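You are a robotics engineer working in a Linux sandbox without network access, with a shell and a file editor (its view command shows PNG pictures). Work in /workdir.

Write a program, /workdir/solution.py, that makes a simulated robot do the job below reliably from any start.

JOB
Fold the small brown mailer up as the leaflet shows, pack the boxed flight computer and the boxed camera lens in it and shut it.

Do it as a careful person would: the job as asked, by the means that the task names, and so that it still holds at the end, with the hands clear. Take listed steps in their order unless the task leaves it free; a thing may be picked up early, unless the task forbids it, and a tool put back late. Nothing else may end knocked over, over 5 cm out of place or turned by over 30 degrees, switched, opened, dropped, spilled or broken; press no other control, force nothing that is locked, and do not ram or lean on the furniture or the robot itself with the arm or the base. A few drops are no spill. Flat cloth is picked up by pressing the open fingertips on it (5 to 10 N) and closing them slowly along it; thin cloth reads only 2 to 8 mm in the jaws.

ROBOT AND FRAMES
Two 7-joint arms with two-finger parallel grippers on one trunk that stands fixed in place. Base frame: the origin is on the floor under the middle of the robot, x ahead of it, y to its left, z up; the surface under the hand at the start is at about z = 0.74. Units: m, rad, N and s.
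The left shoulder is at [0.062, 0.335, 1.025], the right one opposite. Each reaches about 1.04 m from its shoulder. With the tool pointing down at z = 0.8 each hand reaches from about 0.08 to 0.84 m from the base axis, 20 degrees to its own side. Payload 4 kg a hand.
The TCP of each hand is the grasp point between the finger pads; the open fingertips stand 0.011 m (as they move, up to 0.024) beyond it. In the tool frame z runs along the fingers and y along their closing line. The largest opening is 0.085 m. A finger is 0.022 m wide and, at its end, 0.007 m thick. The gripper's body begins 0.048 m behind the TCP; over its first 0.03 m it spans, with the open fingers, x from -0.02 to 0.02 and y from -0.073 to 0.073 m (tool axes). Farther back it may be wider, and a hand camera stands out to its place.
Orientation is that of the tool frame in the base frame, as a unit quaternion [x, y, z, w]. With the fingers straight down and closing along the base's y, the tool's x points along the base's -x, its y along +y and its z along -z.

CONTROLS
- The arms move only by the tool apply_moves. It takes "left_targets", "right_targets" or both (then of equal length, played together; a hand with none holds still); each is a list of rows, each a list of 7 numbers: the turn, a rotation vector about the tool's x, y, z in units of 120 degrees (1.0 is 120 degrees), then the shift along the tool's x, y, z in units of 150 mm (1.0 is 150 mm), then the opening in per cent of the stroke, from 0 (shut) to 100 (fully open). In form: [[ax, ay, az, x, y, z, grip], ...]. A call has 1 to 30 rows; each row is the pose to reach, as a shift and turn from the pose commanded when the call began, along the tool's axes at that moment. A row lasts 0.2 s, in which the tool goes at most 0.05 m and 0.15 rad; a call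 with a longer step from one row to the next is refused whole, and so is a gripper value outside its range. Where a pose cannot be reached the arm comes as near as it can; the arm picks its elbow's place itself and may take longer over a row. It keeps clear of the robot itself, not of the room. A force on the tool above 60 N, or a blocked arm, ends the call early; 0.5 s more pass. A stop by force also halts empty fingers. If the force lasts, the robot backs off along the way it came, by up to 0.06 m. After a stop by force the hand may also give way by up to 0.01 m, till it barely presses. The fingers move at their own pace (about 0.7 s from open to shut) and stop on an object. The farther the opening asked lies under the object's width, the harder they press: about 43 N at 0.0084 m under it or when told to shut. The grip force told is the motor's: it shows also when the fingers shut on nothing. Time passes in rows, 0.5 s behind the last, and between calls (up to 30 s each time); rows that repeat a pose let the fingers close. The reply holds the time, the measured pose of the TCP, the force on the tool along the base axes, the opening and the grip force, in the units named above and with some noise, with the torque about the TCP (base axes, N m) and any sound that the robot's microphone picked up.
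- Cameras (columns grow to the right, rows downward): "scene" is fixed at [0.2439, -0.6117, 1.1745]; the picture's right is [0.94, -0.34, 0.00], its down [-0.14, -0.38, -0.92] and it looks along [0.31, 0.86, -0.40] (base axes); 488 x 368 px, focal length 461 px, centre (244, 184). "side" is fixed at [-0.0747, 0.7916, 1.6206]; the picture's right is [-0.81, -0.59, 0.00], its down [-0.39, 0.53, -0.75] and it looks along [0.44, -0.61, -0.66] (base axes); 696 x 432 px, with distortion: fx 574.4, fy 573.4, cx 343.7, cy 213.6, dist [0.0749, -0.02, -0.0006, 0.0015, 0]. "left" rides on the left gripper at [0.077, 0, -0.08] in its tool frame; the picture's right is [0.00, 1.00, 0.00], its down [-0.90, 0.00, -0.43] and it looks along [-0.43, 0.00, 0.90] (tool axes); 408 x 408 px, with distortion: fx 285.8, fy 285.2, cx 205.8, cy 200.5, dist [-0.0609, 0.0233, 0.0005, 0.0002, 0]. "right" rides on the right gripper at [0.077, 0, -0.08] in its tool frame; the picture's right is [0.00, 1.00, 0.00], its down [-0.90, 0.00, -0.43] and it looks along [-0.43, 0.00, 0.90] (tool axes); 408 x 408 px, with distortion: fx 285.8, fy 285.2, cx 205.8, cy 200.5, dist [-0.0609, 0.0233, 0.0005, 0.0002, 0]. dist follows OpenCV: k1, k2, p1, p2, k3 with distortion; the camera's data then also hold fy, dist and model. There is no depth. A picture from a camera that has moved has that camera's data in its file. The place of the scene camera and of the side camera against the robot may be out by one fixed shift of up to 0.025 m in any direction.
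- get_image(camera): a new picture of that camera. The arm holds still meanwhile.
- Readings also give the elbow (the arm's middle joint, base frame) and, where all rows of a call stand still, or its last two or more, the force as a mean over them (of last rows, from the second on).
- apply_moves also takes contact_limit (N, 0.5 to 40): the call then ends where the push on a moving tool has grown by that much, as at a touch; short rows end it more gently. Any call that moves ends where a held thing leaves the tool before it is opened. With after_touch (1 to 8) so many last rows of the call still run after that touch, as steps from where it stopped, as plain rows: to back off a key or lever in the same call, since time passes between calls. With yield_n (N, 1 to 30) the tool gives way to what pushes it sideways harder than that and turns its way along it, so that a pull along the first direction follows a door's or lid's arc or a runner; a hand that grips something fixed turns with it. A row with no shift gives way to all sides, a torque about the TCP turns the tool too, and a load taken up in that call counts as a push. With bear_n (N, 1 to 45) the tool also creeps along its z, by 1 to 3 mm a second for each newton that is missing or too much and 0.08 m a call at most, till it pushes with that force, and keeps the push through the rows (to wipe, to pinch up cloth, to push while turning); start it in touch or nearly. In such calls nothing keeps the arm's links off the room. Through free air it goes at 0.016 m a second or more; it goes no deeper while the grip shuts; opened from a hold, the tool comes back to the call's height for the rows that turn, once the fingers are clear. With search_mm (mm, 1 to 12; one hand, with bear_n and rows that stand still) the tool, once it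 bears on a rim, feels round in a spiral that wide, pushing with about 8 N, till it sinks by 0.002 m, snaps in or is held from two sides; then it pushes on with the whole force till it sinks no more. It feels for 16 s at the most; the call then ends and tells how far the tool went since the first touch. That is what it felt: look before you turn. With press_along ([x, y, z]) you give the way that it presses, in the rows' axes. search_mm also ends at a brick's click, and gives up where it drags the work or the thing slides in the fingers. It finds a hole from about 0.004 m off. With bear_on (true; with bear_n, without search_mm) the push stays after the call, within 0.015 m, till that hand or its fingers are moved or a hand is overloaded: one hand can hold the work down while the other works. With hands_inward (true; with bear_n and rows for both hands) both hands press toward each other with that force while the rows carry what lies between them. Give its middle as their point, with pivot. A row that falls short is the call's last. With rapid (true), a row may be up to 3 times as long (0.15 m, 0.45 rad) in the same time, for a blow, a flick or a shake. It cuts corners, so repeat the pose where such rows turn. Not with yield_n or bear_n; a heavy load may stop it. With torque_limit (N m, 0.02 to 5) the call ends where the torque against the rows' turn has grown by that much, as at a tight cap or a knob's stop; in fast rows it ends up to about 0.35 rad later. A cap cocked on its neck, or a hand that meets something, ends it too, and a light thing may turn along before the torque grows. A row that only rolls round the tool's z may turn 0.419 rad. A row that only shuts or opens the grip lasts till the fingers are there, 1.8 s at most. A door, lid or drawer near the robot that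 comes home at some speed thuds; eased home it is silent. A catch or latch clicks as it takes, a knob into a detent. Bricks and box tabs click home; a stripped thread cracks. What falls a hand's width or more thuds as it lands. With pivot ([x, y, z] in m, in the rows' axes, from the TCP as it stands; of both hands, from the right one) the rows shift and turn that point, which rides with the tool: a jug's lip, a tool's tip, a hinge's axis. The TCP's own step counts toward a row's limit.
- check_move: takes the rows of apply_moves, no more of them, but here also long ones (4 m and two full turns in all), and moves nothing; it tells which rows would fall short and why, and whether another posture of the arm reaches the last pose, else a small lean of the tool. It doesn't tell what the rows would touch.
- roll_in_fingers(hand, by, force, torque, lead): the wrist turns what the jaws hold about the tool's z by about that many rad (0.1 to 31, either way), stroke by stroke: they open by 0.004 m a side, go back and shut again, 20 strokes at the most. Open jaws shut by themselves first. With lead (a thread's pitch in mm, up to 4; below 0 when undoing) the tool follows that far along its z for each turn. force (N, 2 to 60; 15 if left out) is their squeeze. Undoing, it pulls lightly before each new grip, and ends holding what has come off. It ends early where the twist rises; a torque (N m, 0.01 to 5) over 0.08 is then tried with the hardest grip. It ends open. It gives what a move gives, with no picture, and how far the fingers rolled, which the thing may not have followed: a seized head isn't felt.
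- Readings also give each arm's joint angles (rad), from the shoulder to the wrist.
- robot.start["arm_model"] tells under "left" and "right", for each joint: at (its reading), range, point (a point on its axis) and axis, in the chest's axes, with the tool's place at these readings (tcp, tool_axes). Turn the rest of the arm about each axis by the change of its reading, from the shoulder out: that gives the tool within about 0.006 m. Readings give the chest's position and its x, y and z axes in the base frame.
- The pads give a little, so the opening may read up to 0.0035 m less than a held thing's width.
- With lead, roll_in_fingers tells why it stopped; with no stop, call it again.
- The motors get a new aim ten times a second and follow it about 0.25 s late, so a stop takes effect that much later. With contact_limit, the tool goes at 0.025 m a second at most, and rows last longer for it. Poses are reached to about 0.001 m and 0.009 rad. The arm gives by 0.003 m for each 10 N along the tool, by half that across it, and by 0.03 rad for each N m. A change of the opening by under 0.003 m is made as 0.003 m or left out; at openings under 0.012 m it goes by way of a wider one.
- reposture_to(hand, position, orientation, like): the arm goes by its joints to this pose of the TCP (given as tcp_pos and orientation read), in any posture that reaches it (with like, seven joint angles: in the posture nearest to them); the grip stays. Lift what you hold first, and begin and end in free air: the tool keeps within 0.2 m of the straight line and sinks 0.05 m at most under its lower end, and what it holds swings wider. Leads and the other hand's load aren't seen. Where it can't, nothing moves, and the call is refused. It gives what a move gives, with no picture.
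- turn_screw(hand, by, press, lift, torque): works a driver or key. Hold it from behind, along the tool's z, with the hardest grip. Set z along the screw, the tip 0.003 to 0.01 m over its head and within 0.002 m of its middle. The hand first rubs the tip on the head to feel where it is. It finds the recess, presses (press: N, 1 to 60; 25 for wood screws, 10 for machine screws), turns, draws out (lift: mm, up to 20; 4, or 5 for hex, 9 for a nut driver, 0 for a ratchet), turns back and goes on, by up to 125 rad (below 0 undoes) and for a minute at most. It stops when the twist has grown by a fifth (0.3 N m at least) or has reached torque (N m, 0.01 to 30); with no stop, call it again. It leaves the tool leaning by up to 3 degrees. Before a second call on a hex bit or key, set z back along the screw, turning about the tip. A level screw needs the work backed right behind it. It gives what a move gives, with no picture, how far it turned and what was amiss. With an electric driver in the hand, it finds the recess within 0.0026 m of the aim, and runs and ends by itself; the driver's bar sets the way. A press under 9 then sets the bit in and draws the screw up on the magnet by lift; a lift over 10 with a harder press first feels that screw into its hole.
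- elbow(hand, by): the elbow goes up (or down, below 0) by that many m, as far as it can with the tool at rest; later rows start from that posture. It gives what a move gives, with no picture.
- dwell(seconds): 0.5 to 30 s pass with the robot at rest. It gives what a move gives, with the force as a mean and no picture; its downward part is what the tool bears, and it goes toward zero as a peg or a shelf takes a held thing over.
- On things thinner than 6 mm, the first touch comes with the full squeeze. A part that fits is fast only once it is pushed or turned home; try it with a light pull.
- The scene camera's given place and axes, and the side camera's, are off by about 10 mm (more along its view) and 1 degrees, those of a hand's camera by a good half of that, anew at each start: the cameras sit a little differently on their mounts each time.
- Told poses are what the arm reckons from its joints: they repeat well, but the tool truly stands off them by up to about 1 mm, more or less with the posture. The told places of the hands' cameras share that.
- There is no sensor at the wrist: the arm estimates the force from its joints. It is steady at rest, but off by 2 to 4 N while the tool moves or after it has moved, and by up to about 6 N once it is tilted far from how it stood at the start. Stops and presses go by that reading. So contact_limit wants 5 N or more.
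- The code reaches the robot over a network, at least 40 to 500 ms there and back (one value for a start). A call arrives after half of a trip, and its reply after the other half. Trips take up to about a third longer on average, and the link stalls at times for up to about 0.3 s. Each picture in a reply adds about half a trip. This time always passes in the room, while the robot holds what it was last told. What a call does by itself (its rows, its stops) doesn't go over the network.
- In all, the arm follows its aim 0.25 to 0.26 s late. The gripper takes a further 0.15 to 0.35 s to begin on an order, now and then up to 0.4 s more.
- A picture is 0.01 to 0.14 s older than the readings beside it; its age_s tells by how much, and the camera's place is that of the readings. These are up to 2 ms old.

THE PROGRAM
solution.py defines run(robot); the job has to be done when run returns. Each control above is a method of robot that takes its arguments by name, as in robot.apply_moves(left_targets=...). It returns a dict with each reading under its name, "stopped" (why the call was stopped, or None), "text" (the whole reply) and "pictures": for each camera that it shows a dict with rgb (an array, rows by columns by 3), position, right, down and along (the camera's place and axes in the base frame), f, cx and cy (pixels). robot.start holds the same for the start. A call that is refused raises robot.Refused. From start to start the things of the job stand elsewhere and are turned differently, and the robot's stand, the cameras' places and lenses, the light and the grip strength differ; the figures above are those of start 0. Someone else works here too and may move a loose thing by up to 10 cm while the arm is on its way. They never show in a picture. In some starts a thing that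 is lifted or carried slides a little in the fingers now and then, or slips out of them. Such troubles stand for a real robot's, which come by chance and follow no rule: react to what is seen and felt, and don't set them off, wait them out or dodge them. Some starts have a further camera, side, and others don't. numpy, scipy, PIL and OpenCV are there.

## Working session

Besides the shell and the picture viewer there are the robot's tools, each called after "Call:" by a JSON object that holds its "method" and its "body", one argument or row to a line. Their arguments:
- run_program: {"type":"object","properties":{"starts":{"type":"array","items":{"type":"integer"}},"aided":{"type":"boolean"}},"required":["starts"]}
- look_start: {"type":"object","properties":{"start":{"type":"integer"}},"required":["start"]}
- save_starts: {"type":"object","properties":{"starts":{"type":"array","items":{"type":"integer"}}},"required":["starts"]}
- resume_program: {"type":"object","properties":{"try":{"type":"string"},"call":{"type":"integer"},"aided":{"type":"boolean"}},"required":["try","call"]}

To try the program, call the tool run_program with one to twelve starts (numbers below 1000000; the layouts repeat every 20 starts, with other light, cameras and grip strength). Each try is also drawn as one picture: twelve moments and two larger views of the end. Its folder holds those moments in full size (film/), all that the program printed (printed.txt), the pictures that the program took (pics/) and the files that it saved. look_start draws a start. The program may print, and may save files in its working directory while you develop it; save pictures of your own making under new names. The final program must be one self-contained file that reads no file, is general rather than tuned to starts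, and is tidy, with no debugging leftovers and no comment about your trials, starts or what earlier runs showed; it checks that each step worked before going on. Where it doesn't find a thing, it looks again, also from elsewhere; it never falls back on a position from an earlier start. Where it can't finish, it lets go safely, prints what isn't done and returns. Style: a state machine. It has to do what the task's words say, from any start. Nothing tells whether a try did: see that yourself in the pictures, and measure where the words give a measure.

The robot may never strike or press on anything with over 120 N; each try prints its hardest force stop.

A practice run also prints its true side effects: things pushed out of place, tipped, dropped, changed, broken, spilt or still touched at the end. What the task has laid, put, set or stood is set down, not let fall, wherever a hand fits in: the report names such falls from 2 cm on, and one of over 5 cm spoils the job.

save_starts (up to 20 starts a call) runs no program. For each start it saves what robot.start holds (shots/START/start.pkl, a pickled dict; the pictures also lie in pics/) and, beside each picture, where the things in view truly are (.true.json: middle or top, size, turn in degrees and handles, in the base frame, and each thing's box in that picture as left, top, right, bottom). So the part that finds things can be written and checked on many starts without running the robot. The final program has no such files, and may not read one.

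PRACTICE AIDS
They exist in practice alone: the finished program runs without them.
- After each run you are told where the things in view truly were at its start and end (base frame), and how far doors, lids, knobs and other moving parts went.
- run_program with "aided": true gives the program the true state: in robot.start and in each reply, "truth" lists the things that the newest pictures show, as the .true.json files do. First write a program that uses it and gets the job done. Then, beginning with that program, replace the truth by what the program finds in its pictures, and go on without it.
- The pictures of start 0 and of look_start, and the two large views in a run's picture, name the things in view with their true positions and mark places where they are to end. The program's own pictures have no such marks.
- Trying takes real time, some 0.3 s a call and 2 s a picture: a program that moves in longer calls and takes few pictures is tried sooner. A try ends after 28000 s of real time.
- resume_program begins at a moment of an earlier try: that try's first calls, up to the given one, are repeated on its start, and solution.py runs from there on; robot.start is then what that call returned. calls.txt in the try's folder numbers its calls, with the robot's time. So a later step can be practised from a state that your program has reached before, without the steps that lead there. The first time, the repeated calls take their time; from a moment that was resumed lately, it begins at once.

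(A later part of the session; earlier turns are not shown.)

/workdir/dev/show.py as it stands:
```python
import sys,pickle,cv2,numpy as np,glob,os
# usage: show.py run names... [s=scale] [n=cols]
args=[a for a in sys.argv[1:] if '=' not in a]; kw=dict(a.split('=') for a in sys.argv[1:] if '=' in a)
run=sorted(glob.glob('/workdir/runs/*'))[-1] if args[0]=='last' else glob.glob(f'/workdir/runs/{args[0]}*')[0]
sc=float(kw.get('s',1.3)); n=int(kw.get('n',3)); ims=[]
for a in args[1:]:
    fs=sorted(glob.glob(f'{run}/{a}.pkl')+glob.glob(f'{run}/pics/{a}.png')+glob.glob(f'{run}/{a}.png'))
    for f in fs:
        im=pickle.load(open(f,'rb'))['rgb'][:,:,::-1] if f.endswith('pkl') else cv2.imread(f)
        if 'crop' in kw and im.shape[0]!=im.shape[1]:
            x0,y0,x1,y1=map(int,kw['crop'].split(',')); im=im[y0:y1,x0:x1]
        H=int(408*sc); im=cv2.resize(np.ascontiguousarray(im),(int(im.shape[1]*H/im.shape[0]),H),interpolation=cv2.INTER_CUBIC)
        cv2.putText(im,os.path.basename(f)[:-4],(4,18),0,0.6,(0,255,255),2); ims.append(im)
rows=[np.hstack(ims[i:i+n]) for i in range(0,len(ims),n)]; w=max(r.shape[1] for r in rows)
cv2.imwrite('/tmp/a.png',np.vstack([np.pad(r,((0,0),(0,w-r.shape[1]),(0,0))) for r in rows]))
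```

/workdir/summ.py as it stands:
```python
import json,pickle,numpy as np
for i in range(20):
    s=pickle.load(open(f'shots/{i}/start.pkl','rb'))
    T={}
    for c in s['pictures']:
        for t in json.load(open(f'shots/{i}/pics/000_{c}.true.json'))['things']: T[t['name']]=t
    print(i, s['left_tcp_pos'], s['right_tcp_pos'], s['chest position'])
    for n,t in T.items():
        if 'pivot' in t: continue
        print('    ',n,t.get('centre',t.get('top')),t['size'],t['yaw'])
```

View /workdir/start0/pics/000_scene.png

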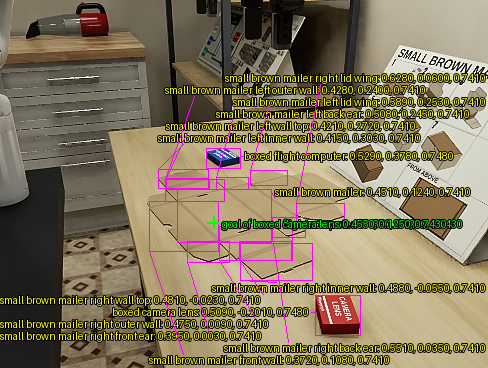

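View /workdir/start0/pics/000_side.png

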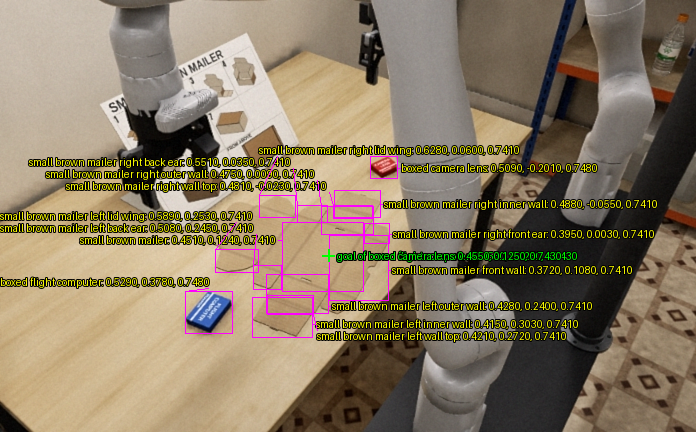

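```bash
cd /workdir; python3 dev/show.py 002 'leaf*' 'top0' s=1.3 n=3; python3 - <<'E'
import pickle
s=pickle.load(open('shots/0/start.pkl','rb'))
print(s.keys()); 
import pprint; pprint.pprint(s['arm_model'],width=200)
print(s['text'][:3000])
E
python3 summ.py
```

```text
dict_keys(['stopped', 'text', 'clock', 'left_tcp_pos', 'left_orientation', 'left_force', 'left_moment', 'left_grip_width', 'left_grasp_force', 'left_joint angles', 'left_elbow', 'right_tcp_pos', 'right_orientation', 'right_force', 'right_moment', 'right_grip_width', 'right_grasp_force', 'right_joint angles', 'right_elbow', 'chest position', 'chest axes', 'pictures', 'arm_model'])
{'left': {'at': [0.46007, 0.43476, 0.9793, 1.37026, -0.35779, 1.52175, -2.65046],
          'axis': [[0.0, 0.0, -1.0], [0.444, 0.896, 0.0], [0.3774, -0.187, 0.907], [-0.427, 0.8339, 0.3497], [0.8804, 0.4716, -0.0495], [-0.4721, 0.8815, -0.0001], [-0.0003, -0.0003, -1.0]],
          'point': [[0.06, 0.33, -0.1284], [0.0624, 0.3348, 0.0], [0.1446, 0.3012, 0.1908], [0.2267, 0.2565, 0.3794], [0.413, 0.3495, 0.3668], [0.5063, 0.3993, 0.3616], [0.5064, 0.3991, 0.1941]],
          'range': [[-3.05433, 3.05433], [-2.19911, 2.19911], [-3.05433, 3.05433], [0.03491, 2.53073], [-3.05433, 3.05433], [-2.04204, 2.04204], [-3.05433, 3.05433]],
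          'slides': [False, False, False, False, False, False, False],
          'tcp': [0.5063, 0.399, 0.0521],
          'tool_axes': [[-1.0, -0.0006, 0.0003], [-0.0006, 1.0, -0.0003], [-0.0003, -0.0003, -1.0]]},
 'right': {'at': [0.36076, 0.3913, -0.3187, 1.27653, 0.1199, 1.4933, 2.47505],
           'axis': [[0.0, 0.0, 1.0], [-0.353, 0.9356, 0.0], [-0.3568, -0.1346, -0.9244], [-0.6063, 0.7862, 0.1195], [-0.7836, -0.6163, 0.0786], [-0.6181, 0.7861, 0.0002], [0.0011, 0.0005, 1.0]],
           'point': [[0.06, -0.33, -0.1284],
                     [0.0619, -0.335, 0.0],
                     [0.1392, -0.3127, 0.1945],
                     [0.2104, -0.2793, 0.3897],
                     [0.3699, -0.1459, 0.3741],
                     [0.4528, -0.0805, 0.3658],
                     [0.4525, -0.0804, 0.1983]],
           'range': [[-3.05433, 3.05433], [-2.19911, 2.19911], [-3.05433, 3.05433], [0.03491, 2.53073], [-3.05433, 3.05433], [-2.04204, 2.04204], [-3.05433, 3.05433]],
           'slides': [False, False, False, False, False, False, False],
           'tcp': [0.4523, -0.0805, 0.0563],
           'tool_axes': [[-1.0, 0.0002, 0.0011], [0.0001, 1.0, -0.0005], [-0.0011, -0.0005, -1.0]]}}
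clock: 0.0
left_tcp_pos: [0.5062, 0.399, 1.0769]
left_orientation: [0.0, 1.0, 0.0, 0.0]
left_force: [0.0, 0.0, 0.0]
left_moment: [0.0, 0.0, 0.0]
left_grip_width: 0.0851
left_grasp_force: 0.1
left_joint angles: [0.461, 0.435, 0.979, 1.37, -0.358, 1.522, -2.651]
left_elbow: [0.2269, 0.257, 1.4042]
right_tcp_pos: [0.4521, -0.0805, 1.081]
right_orientation: [0.0, 1.0, 0.0, -0.001]
right_force: [0.0, 0.0, 0.0]
right_moment: [0.0, 0.0, 0.0]
right_grip_width: 0.0851
right_grasp_force: 0.0
right_joint angles: [0.361, 0.391, -0.319, 1.276, 0.12, 1.494, 2.475]
right_elbow: [0.21, -0.2789, 1.415]
chest position: [0.0001, 0.0, 1.0245]
chest axes: [[1.0, 0.0, 0.0], [0.0, 1.0, 0.0], [0.0, 0.0, 1.0]]
0 [0.5062, 0.399, 1.0769] [0.4521, -0.0805, 1.081] [0.0001, 0.0, 1.0245]
     small brown mailer [0.451, 0.124, 0.741] [0.176, 0.103, 0.003] -78.0
     boxed flight computer [0.529, 0.378, 0.748] [0.072, 0.052, 0.017] 101.0
     small brown mailer inside [0.455, 0.125, 0.743] [0.132, 0.076] -78.0
     boxed camera lens [0.509, -0.201, 0.748] [0.056, 0.046, 0.017] -108.0
1 [0.4896, 0.2355, 1.0386] [0.5194, -0.1592, 1.0111] [-0.0001, 0.0001, 1.0247]
     small brown mailer [0.432, 0.025, 0.741] [0.176, 0.103, 0.003] -107.0
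     boxed flight computer [0.457, 0.313, 0.748] [0.072, 0.052, 0.017] -16.0
     small brown mailer inside [0.436, 0.024, 0.743] [0.132, 0.076] -107.0
     boxed camera lens [0.521, -0.278, 0.748] [0.056, 0.046, 0.017] -4.0
2 [0.4481, 0.1028, 1.0692] [0.5009, -0.2123, 1.0615] [0.0, 0.0001, 1.0248]
     small brown mailer [0.438, -0.057, 0.741] [0.176, 0.103, 0.003] -113.0
     boxed flight computer [0.532, 0.256, 0.748] [0.072, 0.052, 0.017] -153.0
     small brown mailer inside [0.442, -0.059, 0.743] [0.132, 0.076] -113.0
     boxed camera lens [0.497, -0.3, 0.748] [0.056, 0.046, 0.017] 33.0
3 [0.5165, 0.1689, 0.9794] [0.4364, -0.1466, 1.0721] [0.0001, 0.0001, 1.0248]
     small brown mailer [0.37, 0.0, 0.741] [0.176, 0.103, 0.003] -106.0
     boxed flight computer [0.482, 0.306, 0.748] [0.072, 0.052, 0.017] -77.0
     small brown mailer inside [0.374, -0.001, 0.743] [0.132, 0.076] -106.0
     boxed camera lens [0.393, -0.278, 0.748] [0.056, 0.046, 0.017] -105.0
     mailer leaflet [0.795, 0.05, 0.873] [0.42, 0.193, 0.265] -90.0
4 [0.3755, 0.0229, 1.0345] [0.5246, -0.3922, 1.0296] [0.0, 0.0001, 1.0248]
     small brown mailer [0.469, -0.171, 0.741] [0.176, 0.103, 0.003] -65.0
     boxed flight computer [0.512, 0.182, 0.748] [0.072, 0.052, 0.017] 27.0
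     small brown mailer inside [0.473, -0.169, 0.743] [0.132, 0.076] -65.0
     boxed camera lens [0.523, -0.445, 0.748] [0.056, 0.046, 0.017] 163.0
5 [0.5664, 0.3957, 0.9906] [0.4523, -0.0807, 1.0278] [-0.0001, -0.0, 1.0249]
     small brown mailer [0.415, 0.121, 0.741] [0.176, 0.103, 0.003] -81.0
     boxed flight computer [0.483, 0.379, 0.748] [0.072, 0.052, 0.017] -95.0
     small brown mailer inside [0.419, 0.122, 0.743] [0.132, 0.076] -81.0
     boxed camera lens [0.491, -0.208, 0.748] [0.056, 0.046, 0.017] -8.0
6 [0.4172, 0.1929, 1.07] [0.5161, -0.172, 0.9982] [-0.0, -0.0, 1.0249]
     small brown mailer [0.428, 0.009, 0.741] [0.176, 0.103, 0.003] -82.0
     boxed flight computer [0.388, 0.304, 0.748] [0.072, 0.052, 0.017] -28.0
     small brown mailer inside [0.432, 0.01, 0.743] [0.132, 0.076] -82.0
     boxed camera lens [0.397, -0.291, 0.748] [0.056, 0.046, 0.017] 134.0
7 [0.4514, 0.301, 1.0389] [0.5201, -0.1575, 0.9843] [0.0001, 0.0003, 1.0248]
     small brown mailer [0.37, 0.044, 0.741] [0.176, 0.103, 0.003] -91.0
     boxed flight computer [0.373, 0.339, 0.748] [0.072, 0.052, 0.017] 91.0
     small brown mailer inside [0.374, 0.044, 0.743] [0.132, 0.076] -91.0
     boxed camera lens [0.363, -0.263, 0.748] [0.056, 0.046, 0.017] -74.0
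8 [0.3758, 0.0186, 1.0068] [0.4558, -0.4307, 1.0572] [0.0002, -0.0, 1.0247]
     small brown mailer [0.364, -0.143, 0.741] [0.176, 0.103, 0.003] -63.0
     boxed flight computer [0.379, 0.234, 0.748] [0.072, 0.052, 0.017] -86.0
     small brown mailer inside [0.368, -0.142, 0.743] [0.132, 0.076] -63.0
     boxed camera lens [0.386, -0.402, 0.748] [0.056, 0.046, 0.017] 172.0
9 [0.4303, 0.1614, 1.0549] [0.4442, -0.313, 1.0737] [0.0001, 0.0001, 1.0247]
     small brown mailer [0.439, -0.08, 0.741] [0.176, 0.103, 0.003] 22.0
     boxed flight computer [0.465, 0.26, 0.748] [0.072, 0.052, 0.017] 2.0
     small brown mailer inside [0.437, -0.076, 0.743] [0.132, 0.076] 22.0
     boxed camera lens [0.397, -0.323, 0.748] [0.056, 0.046, 0.017] -8.0
10 [0.5127, 0.1806, 0.9862] [0.509, -0.367, 1.0352] [0.0001, 0.0, 1.0247]
     small brown mailer [0.36, -0.072, 0.741] [0.176, 0.103, 0.003] -85.0
     boxed flight computer [0.393, 0.285, 0.748] [0.072, 0.052, 0.017] 137.0
     small brown mailer inside [0.364, -0.072, 0.743] [0.132, 0.076] -85.0
     boxed camera lens [0.403, -0.338, 0.748] [0.056, 0.046, 0.017] -175.0
     mailer leaflet [0.745, -0.05, 0.873] [0.42, 0.193, 0.265] -90.0
11 [0.4829, 0.2494, 1.0243] [0.4439, -0.1198, 1.0382] [-0.0001, 0.0002, 1.0249]
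     small brown mailer [0.375, 0.07, 0.741] [0.176, 0.103, 0.003] -114.0
     boxed flight computer [0.341, 0.371, 0.748] [0.072, 0.052, 0.017] -45.0
     small brown mailer inside [0.379, 0.069, 0.743] [0.132, 0.076] -114.0
     boxed camera lens [0.414, -0.258, 0.748] [0.056, 0.046, 0.017] 119.0
12 [0.5362, 0.0906, 1.009] [0.54, -0.3187, 0.9918] [-0.0001, 0.0001, 1.0248]
     small brown mailer [0.435, -0.102, 0.741] [0.176, 0.103, 0.003] -69.0
     boxed flight computer [0.388, 0.336, 0.748] [0.072, 0.052, 0.017] -19.0
     small brown mailer inside [0.439, -0.1, 0.743] [0.132, 0.076] -69.0
     boxed camera lens [0.399, -0.338, 0.748] [0.056, 0.046, 0.017] 54.0
13 [0.433, 0.1564, 1.0833] [0.5288, -0.283, 1.0108] [0.0001, -0.0, 1.0249]
     small brown mailer [0.393, -0.057, 0.741] [0.176, 0.103, 0.003] -129.0
     boxed flight computer [0.432, 0.293, 0.748] [0.072, 0.052, 0.017] 56.0
     small brown mailer inside [0.396, -0.059, 0.743] [0.132, 0.076] -129.0
     boxed camera lens [0.381, -0.291, 0.748] [0.056, 0.046, 0.017] -77.0
14 [0.4346, 0.1503, 1.0605] [0.4828, -0.2495, 1.0419] [-0.0001, -0.0001, 1.0248]
     small brown mailer [0.499, -0.055, 0.741] [0.176, 0.103, 0.003] -30.0
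     boxed flight computer [0.493, 0.305, 0.748] [0.072, 0.052, 0.017] -129.0
     small brown mailer inside [0.501, -0.051, 0.743] [0.132, 0.076] -30.0
     boxed camera lens [0.526, -0.313, 0.748] [0.056, 0.046, 0.017] -154.0
15 [0.4752, 0.2625, 1.0457] [0.4513, -0.0848, 1.0326] [-0.0001, -0.0, 1.0248]
     small brown mailer [0.327, 0.04, 0.741] [0.176, 0.103, 0.003] -106.0
     boxed flight computer [0.346, 0.398, 0.748] [0.072, 0.052, 0.017] -104.0
     small brown mailer inside [0.331, 0.039, 0.743] [0.132, 0.076] -106.0
     boxed camera lens [0.43, -0.235, 0.748] [0.056, 0.046, 0.017] 119.0
16 [0.5089, 0.1909, 1.0293] [0.4329, -0.1551, 1.0649] [0.0, -0.0, 1.0247]
     small brown mailer [0.48, -0.014, 0.741] [0.176, 0.103, 0.003] -76.0
     boxed flight computer [0.443, 0.302, 0.748] [0.072, 0.052, 0.017] -9.0
     small brown mailer inside [0.484, -0.013, 0.743] [0.132, 0.076] -76.0
     boxed camera lens [0.444, -0.312, 0.748] [0.056, 0.046, 0.017] -154.0
17 [0.4825, 0.2507, 1.045] [0.4246, -0.1765, 1.0676] [-0.0001, -0.0001, 1.0248]
     small brown mailer [0.454, 0.02, 0.741] [0.176, 0.103, 0.003] -144.0
     boxed flight computer [0.441, 0.348, 0.748] [0.072, 0.052, 0.017] 50.0
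     small brown mailer inside [0.456, 0.016, 0.743] [0.132, 0.076] -144.0
     boxed camera lens [0.429, -0.317, 0.748] [0.056, 0.046, 0.017] 31.0
18 [0.4691, 0.2743, 1.0587] [0.5225, -0.1502, 0.9861] [-0.0002, 0.0, 1.0248]
     small brown mailer [0.412, 0.05, 0.741] [0.176, 0.103, 0.003] 22.0
     boxed flight computer [0.397, 0.386, 0.748] [0.072, 0.052, 0.017] 67.0
     small brown mailer inside [0.411, 0.053, 0.743] [0.132, 0.076] 22.0
     boxed camera lens [0.469, -0.253, 0.748] [0.056, 0.046, 0.017] -60.0
19 [0.3754, 0.035, 1.0201] [0.4902, -0.3915, 1.0002] [-0.0001, -0.0001, 1.0248]
     small brown mailer [0.359, -0.085, 0.741] [0.176, 0.103, 0.003] -111.0
     boxed flight computer [0.392, 0.202, 0.748] [0.072, 0.052, 0.017] 27.0
     small brown mailer inside [0.363, -0.086, 0.743] [0.132, 0.076] -111.0
     boxed camera lens [0.413, -0.429, 0.748] [0.056, 0.046, 0.017] -62.0
```

View /tmp/a.png

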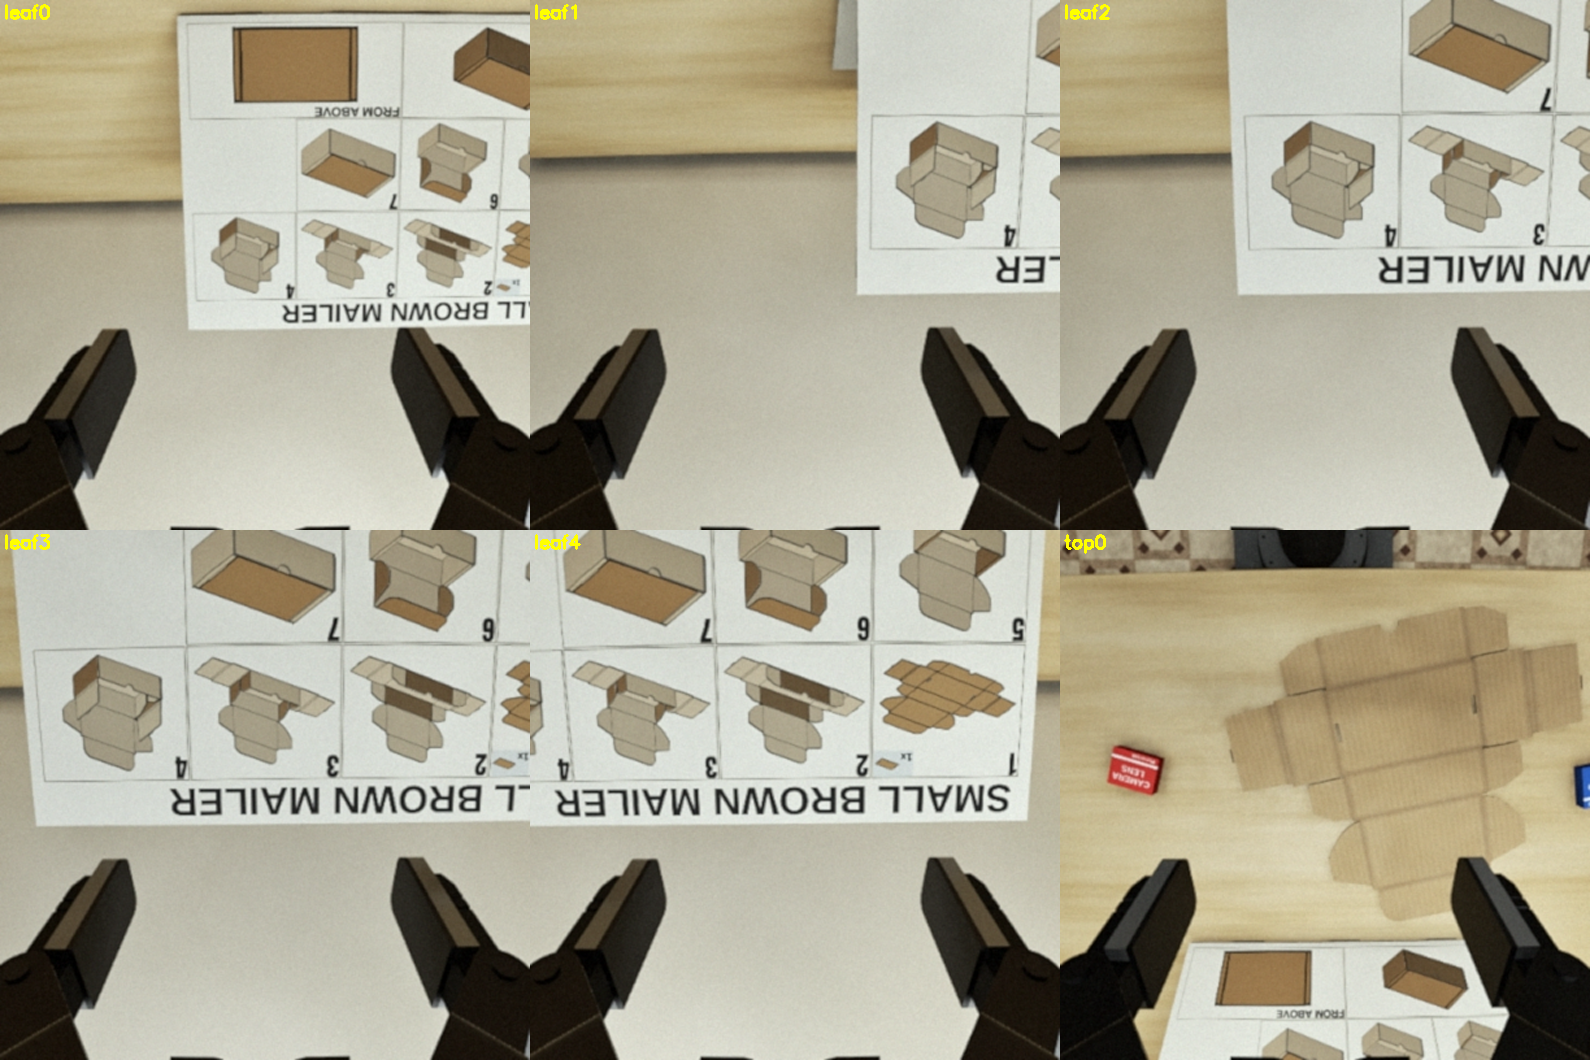

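```bash
cd /workdir; cat > dev/lib1.py <<'E'
import numpy as np, cv2, json, pickle, time
from scipy.spatial.transform import Rotation as Rot
DOWN=np.array([[-1,0,0],[0,1,0],[0,0,-1.]])
rad=np.radians
def Rz(a): return Rot.from_rotvec([0,0,a]).as_matrix()
def Rv(v): return Rot.from_rotvec(np.asarray(v,float)).as_matrix()
def unit(v): v=np.asarray(v,float); return v/np.linalg.norm(v)
def frame(z,x):
    z=unit(z); x=unit(np.asarray(x,float)-z*(z@np.asarray(x,float))); return np.column_stack([x,np.cross(z,x),z])
def tool(cam,lu=0,lv=0):
    """camera azimuth (deg), wrist leaning toward +u by lu and toward +v by lv (deg)"""
    return Rv(rad([-lv,lu,0]))@frame([0,0,-1],[np.cos(rad(cam)),np.sin(rad(cam)),0])
def rod(a,t):
    K=np.array([[0,-a[2],a[1]],[a[2],0,-a[0]],[-a[1],a[0],0]]); return np.eye(3)+np.sin(t)*K+(1-np.cos(t))*K@K
class Arm:
    def __init__(s,m,chest):
        s.at=np.array(m['at']); s.ax=np.array([unit(a) for a in m['axis']]); s.pt=np.array(m['point'])+chest
        s.lo,s.hi=np.array(m['range']).T; s.tcp=np.array(m['tcp'])+chest; s.R=Rot.from_matrix(np.array(m['tool_axes']).T).as_matrix()
    def fk(s,q):
        R=np.eye(3); t=np.zeros(3); P=[]; A=[]
        for a,p,d in zip(s.ax,s.pt,q-s.at):
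            P.append(R@p+t); A.append(R@a); R=R@rod(a,d); t=P[-1]-R@p
        return R@s.tcp+t,R@s.R,np.array(P),np.array(A)
    def cost(s,q):
        x=(2*q-s.lo-s.hi)/(s.hi-s.lo)
        return (x**8).sum()+0.15*q[2]**2+0.02*q[4]**2
    def solve(s,p,R,q,n=60):
        q=np.array(q,float)
        for i in range(n):
            pp,RR,P,A=s.fk(q); e=np.r_[p-pp,0.3*Rot.from_matrix(R@RR.T).as_rotvec()]
            J=np.vstack([np.cross(A,pp-P).T,0.3*A.T]); Ji=J.T@np.linalg.inv(J@J.T+1e-4*np.eye(6))
            g=np.array([(s.cost(q+1e-4*d)-s.cost(q))/1e-4 for d in np.eye(7)]) if i<n-6 else np.zeros(7)
            d=Ji@e-(np.eye(7)-Ji@J)@np.clip(0.5*g,-0.1,0.1); q=np.clip(q+d*min(1,0.3/abs(d).max()),s.lo,s.hi)
        return q,np.linalg.norm(e)
    def ik(s,p,R):
        c=[s.solve(p,R,[0.5,0.6,0,1.4,0,1.3,r]) for r in(-2,0,2)]
        q,e=min(c,key=lambda c:s.cost(c[0])+1000*c[1]); return q if e<0.002 else None
class Bot:
    def __init__(s,robot,model=None):
        s.r=robot; s.last=robot.start; s.cmd={}; s.grip={}; s.T={}; s.log=[]
        for h in('left','right'):
            s.sync(h); s.grip[h]=min(100,s.last[h+'_grip_width']/0.085*100)
        s.take(robot.start)
        m=robot.start.get('arm_model') or ARM_MODEL
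        s.arm={h:Arm(m[h],np.array([0,0,1.0248])) for h in('left','right')}
    def take(s,o):
        if 'left_tcp_pos' in o: s.last=o
        for t in o.get('truth') or []: s.T[t['name'].replace('small brown mailer','').strip()]=dict(t,clock=s.last['clock'])
        return o
    def ang(s): return {''.join(w[0] for w in n.split()):t['now'] for n,t in s.T.items() if 'now' in t and t['clock']==s.last['clock'] and abs(t['now'])>0.5}
    def meas(s,h): return np.array(s.last[h+'_tcp_pos'],float),Rot.from_quat(s.last[h+'_orientation']).as_matrix()
    def sync(s,h): s.cmd[h]=s.meas(h)
    def row(s,h,p,R,g):
        p0,R0=s.cmd[h]
        return [*(Rot.from_matrix(R0.T@R).as_rotvec()/np.radians(120)),*(R0.T@(p-p0)/0.15),float(np.clip(g,0,100))]
    def extra(s):
        return ' | '.join(l for l in s.last['text'].split('\n') if not l.startswith(('left_','right_','chest','clock','truth','stops so far')) and 'joints allow' not in l)
    def play(s,paths,**kw):
        n=max(len(v) for v in paths.values())
        paths={h:v+[v[-1]]*(n-len(v)) for h,v in paths.items()}
        for i in range(0,n,30):
            a={h+'_targets':[s.row(h,*w) for w in v[i:i+30]] for h,v in paths.items()}
            s.take(s.r.apply_moves(**a,**kw))
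            if s.extra() and 'as much as was asked' not in s.extra() and 'bear_n' not in kw: print('   >>',s.extra()[:300])
            for h,v in paths.items():
                w=v[i:i+30][-1]; s.cmd[h]=(w[0],w[1]); s.grip[h]=w[2]
                e=s.meas(h)[0]-w[0]
                if np.linalg.norm(e)>0.012 or 'bear_n' in kw:
                    s.sync(h)
                    if not s.last['stopped'] and 'bear_n' not in kw: print('   off',h,np.round(e*1000,1),s.last[h+'_joint angles'])
            if s.last['stopped']:
                for h in paths: s.sync(h)
                break
        return s.last
    def line(s,a,b,g,step=0.04,turn=0.13):
        n=int(max(1,np.ceil(np.linalg.norm(b[0]-a[0])/step),np.ceil(Rot.from_matrix(a[1].T@b[1]).magnitude()/turn)))
        rv=Rot.from_matrix(a[1].T@b[1]).as_rotvec()
        return [(a[0]+(b[0]-a[0])*k/n,a[1]@Rv(rv*k/n),g) for k in range(1,n+1)]
    def go(s,h,p,R=None,g=None,step=0.04,**kw):
        R=s.cmd[h][1] if R is None else R; g=s.grip[h] if g is None else g
        return s.play({h:s.line(s.cmd[h],(np.array(p,float),R),g,step)},**kw)
    def posture(s,h,p,R):
        q=s.arm[h].ik(np.array(p),R); t=s.last['clock']
        s.take(s.r.reposture_to(hand=h,position=list(p),orientation=list(Rot.from_matrix(R).as_quat()),like=list(q))); s.cmd[h]=(np.array(p,float),R)
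        print('posture',h,np.round(q,2),np.round(s.last[h+'_joint angles'],2),f"{s.last['clock']-t:.1f}s",np.round((s.meas(h)[0]-p)*1000,1))
    def shot(s,cam,name=None):
        o=s.take(s.r.get_image(camera=cam)); pic=o['pictures'][cam]
        if name: pickle.dump(pic,open(name+'.pkl','wb'))
        return pic
    def box(s):
        T=s.T; c=np.array(T['']['centre'],float); c[2]=0.74
        d=np.array(T['left outer wall']['pivot'])-T['right outer wall']['pivot']; d[2]=0
        v=unit(d); return c,np.column_stack([[v[1],-v[0],0],v,[0,0,1]])
E
python3 - <<'E'
import pickle,time
exec(open('dev/lib1.py').read())
s=pickle.load(open('shots/0/start.pkl','rb'))
open('dev/lib1.py','a').write('ARM_MODEL='+repr(s['arm_model'])+'\n')
A={h:Arm(s['arm_model'][h],np.array([0,0,1.0248])) for h in('left','right')}
s2=pickle.load(open('shots/4/start.pkl','rb'))
for h in A: print(A[h].fk(np.array(s2[h+'_joint angles']))[:2],s2[h+'_tcp_pos'])
t=time.time()
for h,p,R in (('left',[0.42,0.05,0.77],tool(0)),('right',[0.42,-0.05,0.77],tool(0)),('left',[0.42,0.05,0.77],tool(90,0,30)),('right',[0.42,-0.05,0.77],tool(-90,0,-30)),('right',[0.66,-0.0,0.77],tool(180,30,0)),('right',[0.66,-0.0,0.77],tool(0,30,0)),('right',[0.66,-0.0,0.77],tool(-90,45,0)),('right',[0.3,-0.0,0.77],tool(0,-35,0)),('right',[0.4,-0.0,0.77],tool(-90,45,0))):
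    print(h,p,np.round(A[h].ik(np.array(p),R),2))
print(time.time()-t)
E
cat > dev/exp6.py <<'E'
def run(robot):
    b=Bot(robot)
    c,M=b.box(); W=lambda u,v,z:c+M@np.array([u,v,z])/1000
    P=lambda h:M.T@(b.meas(h)[0]-c)*1000
    def st(tag,h='right'):
        print(f"{tag:6s}",np.round(P(h),1),'F',np.round(M.T@b.last[h+'_force'],1),b.ang(),b.T['']['centre'][:2])
    def hold(h,p,R,n=30,g=100):
        b.posture(h,W(p[0],p[1],150),R); b.go(h,W(p[0],p[1],35),g=g); b.go(h,W(p[0],p[1],0),step=0.004,contact_limit=6)
        b.play({h:[(*b.cmd[h],g)]*5},bear_n=n,bear_on=True,press_along=list(R.T@[0,0,-1]))
    def crank(h,edge,d,L,R,g,half,n,top,k):
        d=np.array([*d,0.]); e=np.array([*edge,0.])
        b.posture(h,W(*(e-d*(half+5)+[0,0,150])),R); b.go(h,W(*(e-d*(half+5)+[0,0,35])),g=g)
        b.go(h,W(*(e-d*(half+5))),step=0.003,contact_limit=6)
        b.go(h,b.cmd[h][0]+M@d*0.004+[0,0,0.0003])
        b.play({h:[(*b.cmd[h],g)]*3},bear_n=n,press_along=list(R.T@M@d))
        at=lambda a:M@(d*L*(1-np.cos(rad(a)))+[0,0,L*np.sin(rad(a))])/1000
        for a0 in range(0,top,15):
            p=b.cmd[h][0]; m=rad(a0+7)
            b.play({h:[(p+at(x)-at(a0),R,g) for x in np.linspace(a0,a0+15,11)[1:]]},bear_n=n,press_along=list(R.T@M@(d*np.cos(m)-[0,0,np.sin(m)])))
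            if np.linalg.norm(b.cmd[h][0]-p-at(a0+15)+at(a0))>0.008: break
        st('crank',h)
        b.go(h,b.cmd[h][0]-M@d*0.025+[0,0,0.01],step=0.004); b.sync(h); st('rel',h)
    b.posture('right',[0.35,-0.3,1.0],tool(0))
    hold('left',(35,45),M@tool(0,0,35),g=0)
    crank('right',(-110.7,-35),(1,0),59.3,M@tool(0,0,0),0,11,12,60,'side')
    def at(a,r=45):
        t=np.interp(a,[60,120,175],[35,10,10]); R=M@tool(0,-t,0)
        p=np.array([-51.4-r*np.cos(rad(a))-1.5*np.sin(rad(a)),-35,1.5+r*np.sin(rad(a))-1.5*np.cos(rad(a))])
        return W(*p)-R@[11,0,24]/1000,R,0
    b.go('right',at(20,80)[0]+[0,0,0.03],at(20)[1],0); b.sync('right')
    b.go('right',at(15,70)[0]); b.go('right',at(25)[0],step=0.005)
    for a0,a in ((25,150),(80,160),(80,166),(80,172),(80,178)):
        b.play({'right':[at(x) for x in np.linspace(a0,a,int((a-a0)/5))]}); st(f'{a}')
        b.play({'right':[at(x) for x in np.linspace(a,70,12)]}); st('back')
    print(b.last['right_joint angles'],b.last['left_joint angles'])
    b.go('right',b.cmd['right'][0]+[-0.02,-0.1,0.15]); b.go('left',b.cmd['left'][0]+[0,0.05,0.2]); b.sync('left')
    b.posture('right',[0.45,-0.08,1.0],tool(0))
    RL=frame([0,-np.cos(rad(25.5)),np.sin(rad(25.5))],[0,0,1])
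    b.posture('left',[0.45,0.2,1.03],RL)
    b.go('left',b.cmd['left'][0],g=100)
    for nm,R,g in (('x100',tool(0),100),('y100',tool(-90),100),('y060',None,60),('y000',None,0)):
        b.go('right',[0.45,-0.08,1.0],R,g); b.play({'right':[(*b.cmd['right'],g)]*4}); pic=b.shot('left')
        pickle.dump(dict(pic,pose=b.meas('right')),open(nm+'.pkl','wb'))
E
cat dev/lib1.py dev/exp6.py > solution.py
```

```text
(array([0.37555204, 0.02305062, 1.03441763]), array([[-9.99998671e-01, -1.62449339e-03, -1.37500750e-04],
       [-1.62457516e-03,  9.99998502e-01,  5.96730488e-04],
       [ 1.36531159e-04,  5.96953075e-04, -9.99999813e-01]])) [0.3755, 0.0229, 1.0345]
(array([ 0.52485334, -0.39219861,  1.0300521 ]), array([[-9.99994085e-01, -1.12468095e-03,  3.25032321e-03],
       [-1.12503090e-03,  9.99999362e-01, -1.05838623e-04],
       [-3.25020210e-03, -1.09494711e-04, -9.99994712e-01]])) [0.5246, -0.3922, 1.0296]
left [0.42, 0.05, 0.77] [ 0.66  0.73  0.01  1.82 -0.01  0.6  -0.65]
right [0.42, -0.05, 0.77] [ 0.66  0.73  0.01  1.82 -0.01  0.6  -0.65]
left [0.42, 0.05, 0.77] [ 0.23  0.75 -0.14  2.08 -1.26  0.42 -0.71]
right [0.42, -0.05, 0.77] [ 0.23  0.75 -0.14  2.08 -1.26  0.42 -0.71]Traceback (most recent call last):
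  File "<stdin>", line 10, in <module>
    return _wrapfunc(a, 'round', decimals=decimals, out=out)
    return _wrapit(obj, method, *args, **kwds)
    result = getattr(arr, method)(*args, **kwds)
TypeError: unsupported operand type(s) for *: 'NoneType' and 'float'
```

Call:
{"method": "run_program", "body": {
  "starts": [6],
  "aided": true
}}

```text
start 6: the program crashed; ended at 100 s after 30 calls; force stops 0; side effects: none; picture: runs/013_start6/film.png
truly, at the start (base frame, m): small brown mailer middle [0.428, 0.009, 0.741], turned -82.0 degrees; boxed flight computer middle [0.388, 0.304, 0.748], turned -28.0 degrees; small brown mailer inside top [0.432, 0.01, 0.743], turned -82.0 degrees; boxed camera lens middle [0.397, -0.291, 0.748], turned 134.0 degrees; small brown mailer right inner wall middle [0.453, -0.172, 0.741], turned to -0.0 degrees (shut 90.0, open 0.0); small brown mailer right wall top middle [0.448, -0.14, 0.741], turned to -0.0 degrees (shut 90.0, open 0.0); small brown mailer right back ear middle [0.521, -0.086, 0.741], turned to 0.0 degrees (shut 90.0, open 0.0); small brown mailer right outer wall middle [0.444, -0.108, 0.741], turned to -0.0 degrees (shut 90.0, open 0.0); small brown mailer right lid wing middle [0.6, -0.067, 0.741], turned to 0.0 degrees (shut 90.0, open 0.0); small brown mailer right front ear middle [0.364, -0.108, 0.741], turned to -0.0 degrees (shut 90.0, open 0.0); small brown mailer back wall middle [0.508, 0.02, 0.741], turned to -0.0 degrees (shut 90.0, open 0.0); small brown mailer left inner wall middle [0.404, 0.191, 0.741], turned to -0.0 degrees (shut 90.0, open 0.0); small brown mailer left wall top middle [0.408, 0.159, 0.741], turned to -0.0 degrees (shut 90.0, open 0.0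); small brown mailer lid middle [0.587, 0.031, 0.741], turned to -0.0 degrees (shut 90.0, open 0.0); small brown mailer left outer wall middle [0.412, 0.126, 0.741], turned to -0.0 degrees (shut 90.0, open 0.0); small brown mailer left back ear middle [0.493, 0.127, 0.741], turned to 0.0 degrees (shut 90.0, open 0.0)
truly, at the end (base frame, m): small brown mailer middle [0.432, 0.007, 0.742], turned -80.0 degrees; boxed flight computer middle [0.388, 0.304, 0.748], turned -28.0 degrees; small brown mailer inside top [0.436, 0.007, 0.743], turned -80.0 degrees; boxed camera lens middle [0.397, -0.291, 0.748], turned 134.0 degrees; small brown mailer left back ear middle [0.492, 0.126, 0.742], turned to 0.1 degrees (shut 90.0, open 0.0); small brown mailer left outer wall middle [0.412, 0.123, 0.742], turned to 0.1 degrees (shut 90.0, open 0.0); small brown mailer left wall top middle [0.406, 0.155, 0.742], turned to -0.0 degrees (shut 90.0, open 0.0); small brown mailer left inner wall middle [0.4, 0.187, 0.742], turned to -0.0 degrees (shut 90.0, open 0.0); small brown mailer back wall middle [0.512, 0.021, 0.742], turned to 0.1 degrees (shut 90.0, open 0.0); small brown mailer left lid wing middle [0.573, 0.132, 0.742], turned to -0.0 degrees (shut 90.0, open 0.0); small brown mailer left front ear middle [0.335, 0.099, 0.742], turned to 0.0 degrees (shut 90.0, open 0.0); small brown mailer lid middle [0.59, 0.035, 0.742], turned to -0.1 degrees (shut 90.0, open 0.0); small brown mailer right outer wall middle [0.453, -0.109, 0.742], turned to 0.3 degrees (shut 90.0, open 0.0); small brown mailer front wall middle [0.353, -0.007, 0.742], turned to 0.0 degrees (shut 90.0, open 0.0); small brown mailer right wall top middle [0.459, -0.142, 0.742], turned to -0.0 degrees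 (shut 90.0, open 0.0); small brown mailer right back ear middle [0.529, -0.085, 0.742], turned to 0.0 degrees (shut 90.0, open 0.0)
truly, parts that move: small brown mailer right inner wall turns from 90 (shut) to 0 (open) degrees: -0 at the start, -0 to -0 on the way, -0 at the end; small brown mailer right wall top turns from 90 (shut) to 0 (open) degrees: -0 at the start, -0 to -0 on the way, -0 at the end; small brown mailer right back ear turns from 90 (shut) to 0 (open) degrees: 0 at the start, 0 to 0 on the way, 0 at the end; small brown mailer right outer wall turns from 90 (shut) to 0 (open) degrees: -0 at the start, -0 to 0.5 on the way, 0.3 at the end; small brown mailer right lid wing turns from 90 (shut) to 0 (open) degrees: 0 at the start, 0 to 0 on the way, 0 at the end; small brown mailer right front ear turns from 90 (shut) to 0 (open) degrees: -0 at the start, -0 to -0 on the way, 0 at the end; small brown mailer back wall turns from 90 (shut) to 0 (open) degrees: -0 at the start, -0 to 0.2 on the way, 0.1 at the end; small brown mailer left inner wall turns from 90 (shut) to 0 (open) degrees: -0 at the start, -0 to -0 on the way, -0 at the end
posture right [ 0.08  0.02 -0.01  2.    0.    1.12 -0.1 ] [-0.04  0.02 -0.13  2.    0.    1.13 -0.1 ] 8.4s [-0.2 -0.2  0. ]
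posture left [ 0.18  0.49 -0.09  2.01 -0.99  0.63  0.43] [ 0.17  0.5  -0.11  2.01 -0.98  0.62  0.42] 7.0s [ 0.2 -0.1 -0.4]
posture right [ 0.85  0.37 -0.01  1.97  0.    0.81 -0.72] [ 0.84  0.37 -0.02  1.96  0.01  0.81 -0.73] 3.4s [-0.6  0.5 -0.3]
crank  [-70.7 -34.9  43.6] F [ 1.9 -1.4  2.2] {} [0.434, 0.005]
rel    [-96.3 -35.1  53.2] F [ 0.6 -0.3  1.2] {} [0.434, 0.005]
150    [-27.7 -35.1  47.2] F [ 0.1 -0.8  3.2] {} [0.434, 0.005]
back   [-90.1 -35.1  58.3] F [ 1.5 -0.7  0.5] {} [0.434, 0.005]
160    [-24.3 -35.1  40.2] F [ 1.4 -0.4  1.9] {} [0.434, 0.005]
back   [-89.8 -34.8  58. ] F [1.7 0.2 1.2] {} [0.434, 0.005]
166    [-23.2 -35.2  36.1] F [-0.1 -0.5  1.7] {} [0.434, 0.005]
back   [-90.1 -34.9  58.4] F [ 1.5 -0.2  2.6] {} [0.434, 0.005]
172    [-22.4 -34.6  31.1] F [ 0.5 -0.7  0.9] {} [0.434, 0.005]
back   [-89.8 -35.   58.3] F [0.5 1.  2. ] {} [0.434, 0.005]
178    [-21.9 -35.3  29.6] F [-0.6 -1.5 10.5] {} [0.434, 0.005]
back   [-90.4 -34.9  58.5] F [ 0.  -1.4 -0.1] {} [0.434, 0.005]
[1.464, 0.63, 0.452, 2.361, -1.045, -0.213, 0.07] [-0.138, 0.901, -0.548, 2.065, -1.377, 0.171, 1.049]
   off left [  1.6  -1.8 -13. ] [0.038, 0.363, -0.11, 1.965, -0.801, 0.806, 0.293]
posture right [ 0.57  0.41  0.    1.5  -0.    1.24 -0.57] [ 0.57  0.4   0.    1.5   0.    1.24 -0.57] 6.2s [ 0.  -0.2  0.2]
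Traceback (most recent call last):
  File "solution.py", line 133, in run
    b.posture('left',[0.45,0.2,1.03],RL)
    ~~~~~~~~~^^^^^^^^^^^^^^^^^^^^^^^^^^^
  File "solution.py", line 84, in posture
    s.take(s.r.reposture_to(hand=h,position=list(p),orientation=list(Rot.from_matrix(R).as_quat()),like=list(q))); s.cmd[h]=(np.array(p,float),R)
           ~~~~~~~~~~~~~~~~^^^^^^^^^^^^^^^^^^^^^^^^^^^^^^^^^^^^^^^^^^^^^^^^^^^^^^^^^^^^^^^^^^^^^^^^^^^^^^^^^^^^^
Refused: it found no way there; nothing moved
```

```bash
cd /workdir; tail -5 runs/011_start6/calls.txt | cut -c1-200; tail -12 runs/011_start6/printed.txt | cut -c1-250; cat > dev/exp7.py <<'E'
def run(robot):
    b=Bot(robot); b.grip={'left':100,'right':12}
    c=np.array([0.434,0.009,0.74]); M=Rz(rad(8.8)); W=lambda u,v,z:c+M@np.array([u,v,z])/1000
    P=lambda h:M.T@(b.meas(h)[0]-c)*1000
    def st(tag,h='right'):
        print(f"{tag:6s}",np.round(P(h),1),'F',np.round(M.T@b.last[h+'_force'],1),b.ang(),b.T['']['centre'][:2])
    def hold(h,p,R,n=30,g=100):
        b.posture(h,W(p[0],p[1],150),R); b.go(h,W(p[0],p[1],35),g=g); b.go(h,W(p[0],p[1],0),step=0.004,contact_limit=6)
        b.play({h:[(*b.cmd[h],g)]*5},bear_n=n,bear_on=True,press_along=list(R.T@[0,0,-1]))
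    b.go('left',b.cmd['left'][0]+[0,0,0.1]); b.sync('left')
    b.posture('right',[0.35,-0.3,1.0],tool(0))
    b.posture('left',[0.35,0.3,1.0],tool(0))
    hold('left',(35,55),M@tool(0,0,35),g=0)
    def at(a,r=45):
        t=np.interp(a,[60,120,175],[35,10,10]); R=M@tool(0,-t,0)
        p=np.array([-51.4-r*np.cos(rad(a))-1.5*np.sin(rad(a)),-30,1.5+r*np.sin(rad(a))-1.5*np.cos(rad(a))])
        return W(*p)-R@[11,0,24]/1000,R,0
    b.posture('right',at(20,80)[0]+[0,0,0.1],at(20)[1]); b.shot('right')
    b.go('right',at(20,80)[0],g=0)
    b.go('right',at(15,70)[0]); b.go('right',at(25)[0],step=0.005)
    for a0,a in ((25,150),(80,160),(80,166),(80,172),(80,178)):
        b.play({'right':[at(x) for x in np.linspace(a0,a,int((a-a0)/5))]}); st(f'{a}')
        b.play({'right':[at(x) for x in np.linspace(a,70,12)]}); st('back')
    print(b.last['right_joint angles'],b.last['left_joint angles'])
    b.go('right',b.cmd['right'][0]+[-0.02,-0.1,0.15]); b.go('left',b.cmd['left'][0]+[0,0.05,0.2]); b.sync('left')
    b.posture('right',[0.45,-0.05,0.95],tool(0))
    RL=frame([0,-np.cos(rad(45)),-np.sin(rad(45))],[0,0,-1])
    b.posture('left',[0.45,0.13,1.05],tool(0,0,45))
    b.go('left',[0.45,0.15,1.08],tool(0,0,0),g=100)
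    b.go('left',[0.45,0.15,1.08],tool(90,0,0),g=100)
    b.go('left',[0.45,0.15,1.05],tool(90,0,45),g=100)
    for nm,R,g in (('x100',tool(0),100),('y100',tool(-90),100),('y060',None,60),('y000',None,0)):
        b.go('right',[0.45,-0.05,0.95],R,g); b.play({'right':[(*b.cmd['right'],g)]*4}); pic=b.shot('left')
        pickle.dump(dict(pic,pose=b.meas('right')),open(nm+'.pkl','wb'))
E
cat dev/lib1.py dev/exp7.py > solution.py; wc -l runs/011_start6/calls.txt
```

```text
26 54.0 s apply_moves
27 57.0 s apply_moves
28 57.5 s get_image
29 60.0 s apply_moves
30 61.4 s apply_moves
crank  [  24.8 -167.9   29.7] F [  2.3 -13.4   3.7] {'riw': 7.9, 'rwt': 7.1} [0.428, 0.009] 0.0858
crank  [  24.4 -161.    45.9] F [ -0.5 -10.8   4.1] {'riw': 17.5, 'rwt': 14.4} [0.428, 0.009] 0.0858
crank  [  24.5 -149.4   58.9] F [-1.6 -8.5  7.2] {'riw': 38.3, 'rwt': 11.5} [0.428, 0.009] 0.0858
crank  [  24.5 -133.9   67.9] F [-0.1 -7.1  9.3] {'riw': 62.0, 'rwt': 6.5} [0.428, 0.009] 0.0858
rel    [  23.9 -155.8   73.9] F [-0.2 -0.5  1. ] {'riw': 29.9} [0.428, 0.009] 0.0851
touch  [-127.4  -30.4   24.4] F [ 0.8 -0.7  1. ] {} [0.428, 0.009] 0.0101
push   [-117.4  -31.2   24.9] F [-10.2  -1.3   7.5] {} [0.43, 0.009] 0.0105
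crank  [-112.1  -32.5   36.4] F [-11.5  -3.    0.4] {'fw': 11.2} [0.433, 0.009] 0.0101
crank  [-106.4  -32.7   52.5] F [-12.   -1.9   3.4] {'fw': 28.0} [0.434, 0.009] 0.0101
crank  [-95.6 -32.4  66.9] F [-8.1 -3.6  6.1] {'fw': 45.6} [0.434, 0.009] 0.0101
crank  [-83.1 -31.6  76.5] F [-9.1 -1.5  5.8] {'fw': 60.1} [0.434, 0.009] 0.0101
rel    [-102.2  -31.3   85.7] F [ 0.8 -1.   0.8] {'fw': 29.2} [0.434, 0.009] 0.0101
30 runs/011_start6/calls.txt
```

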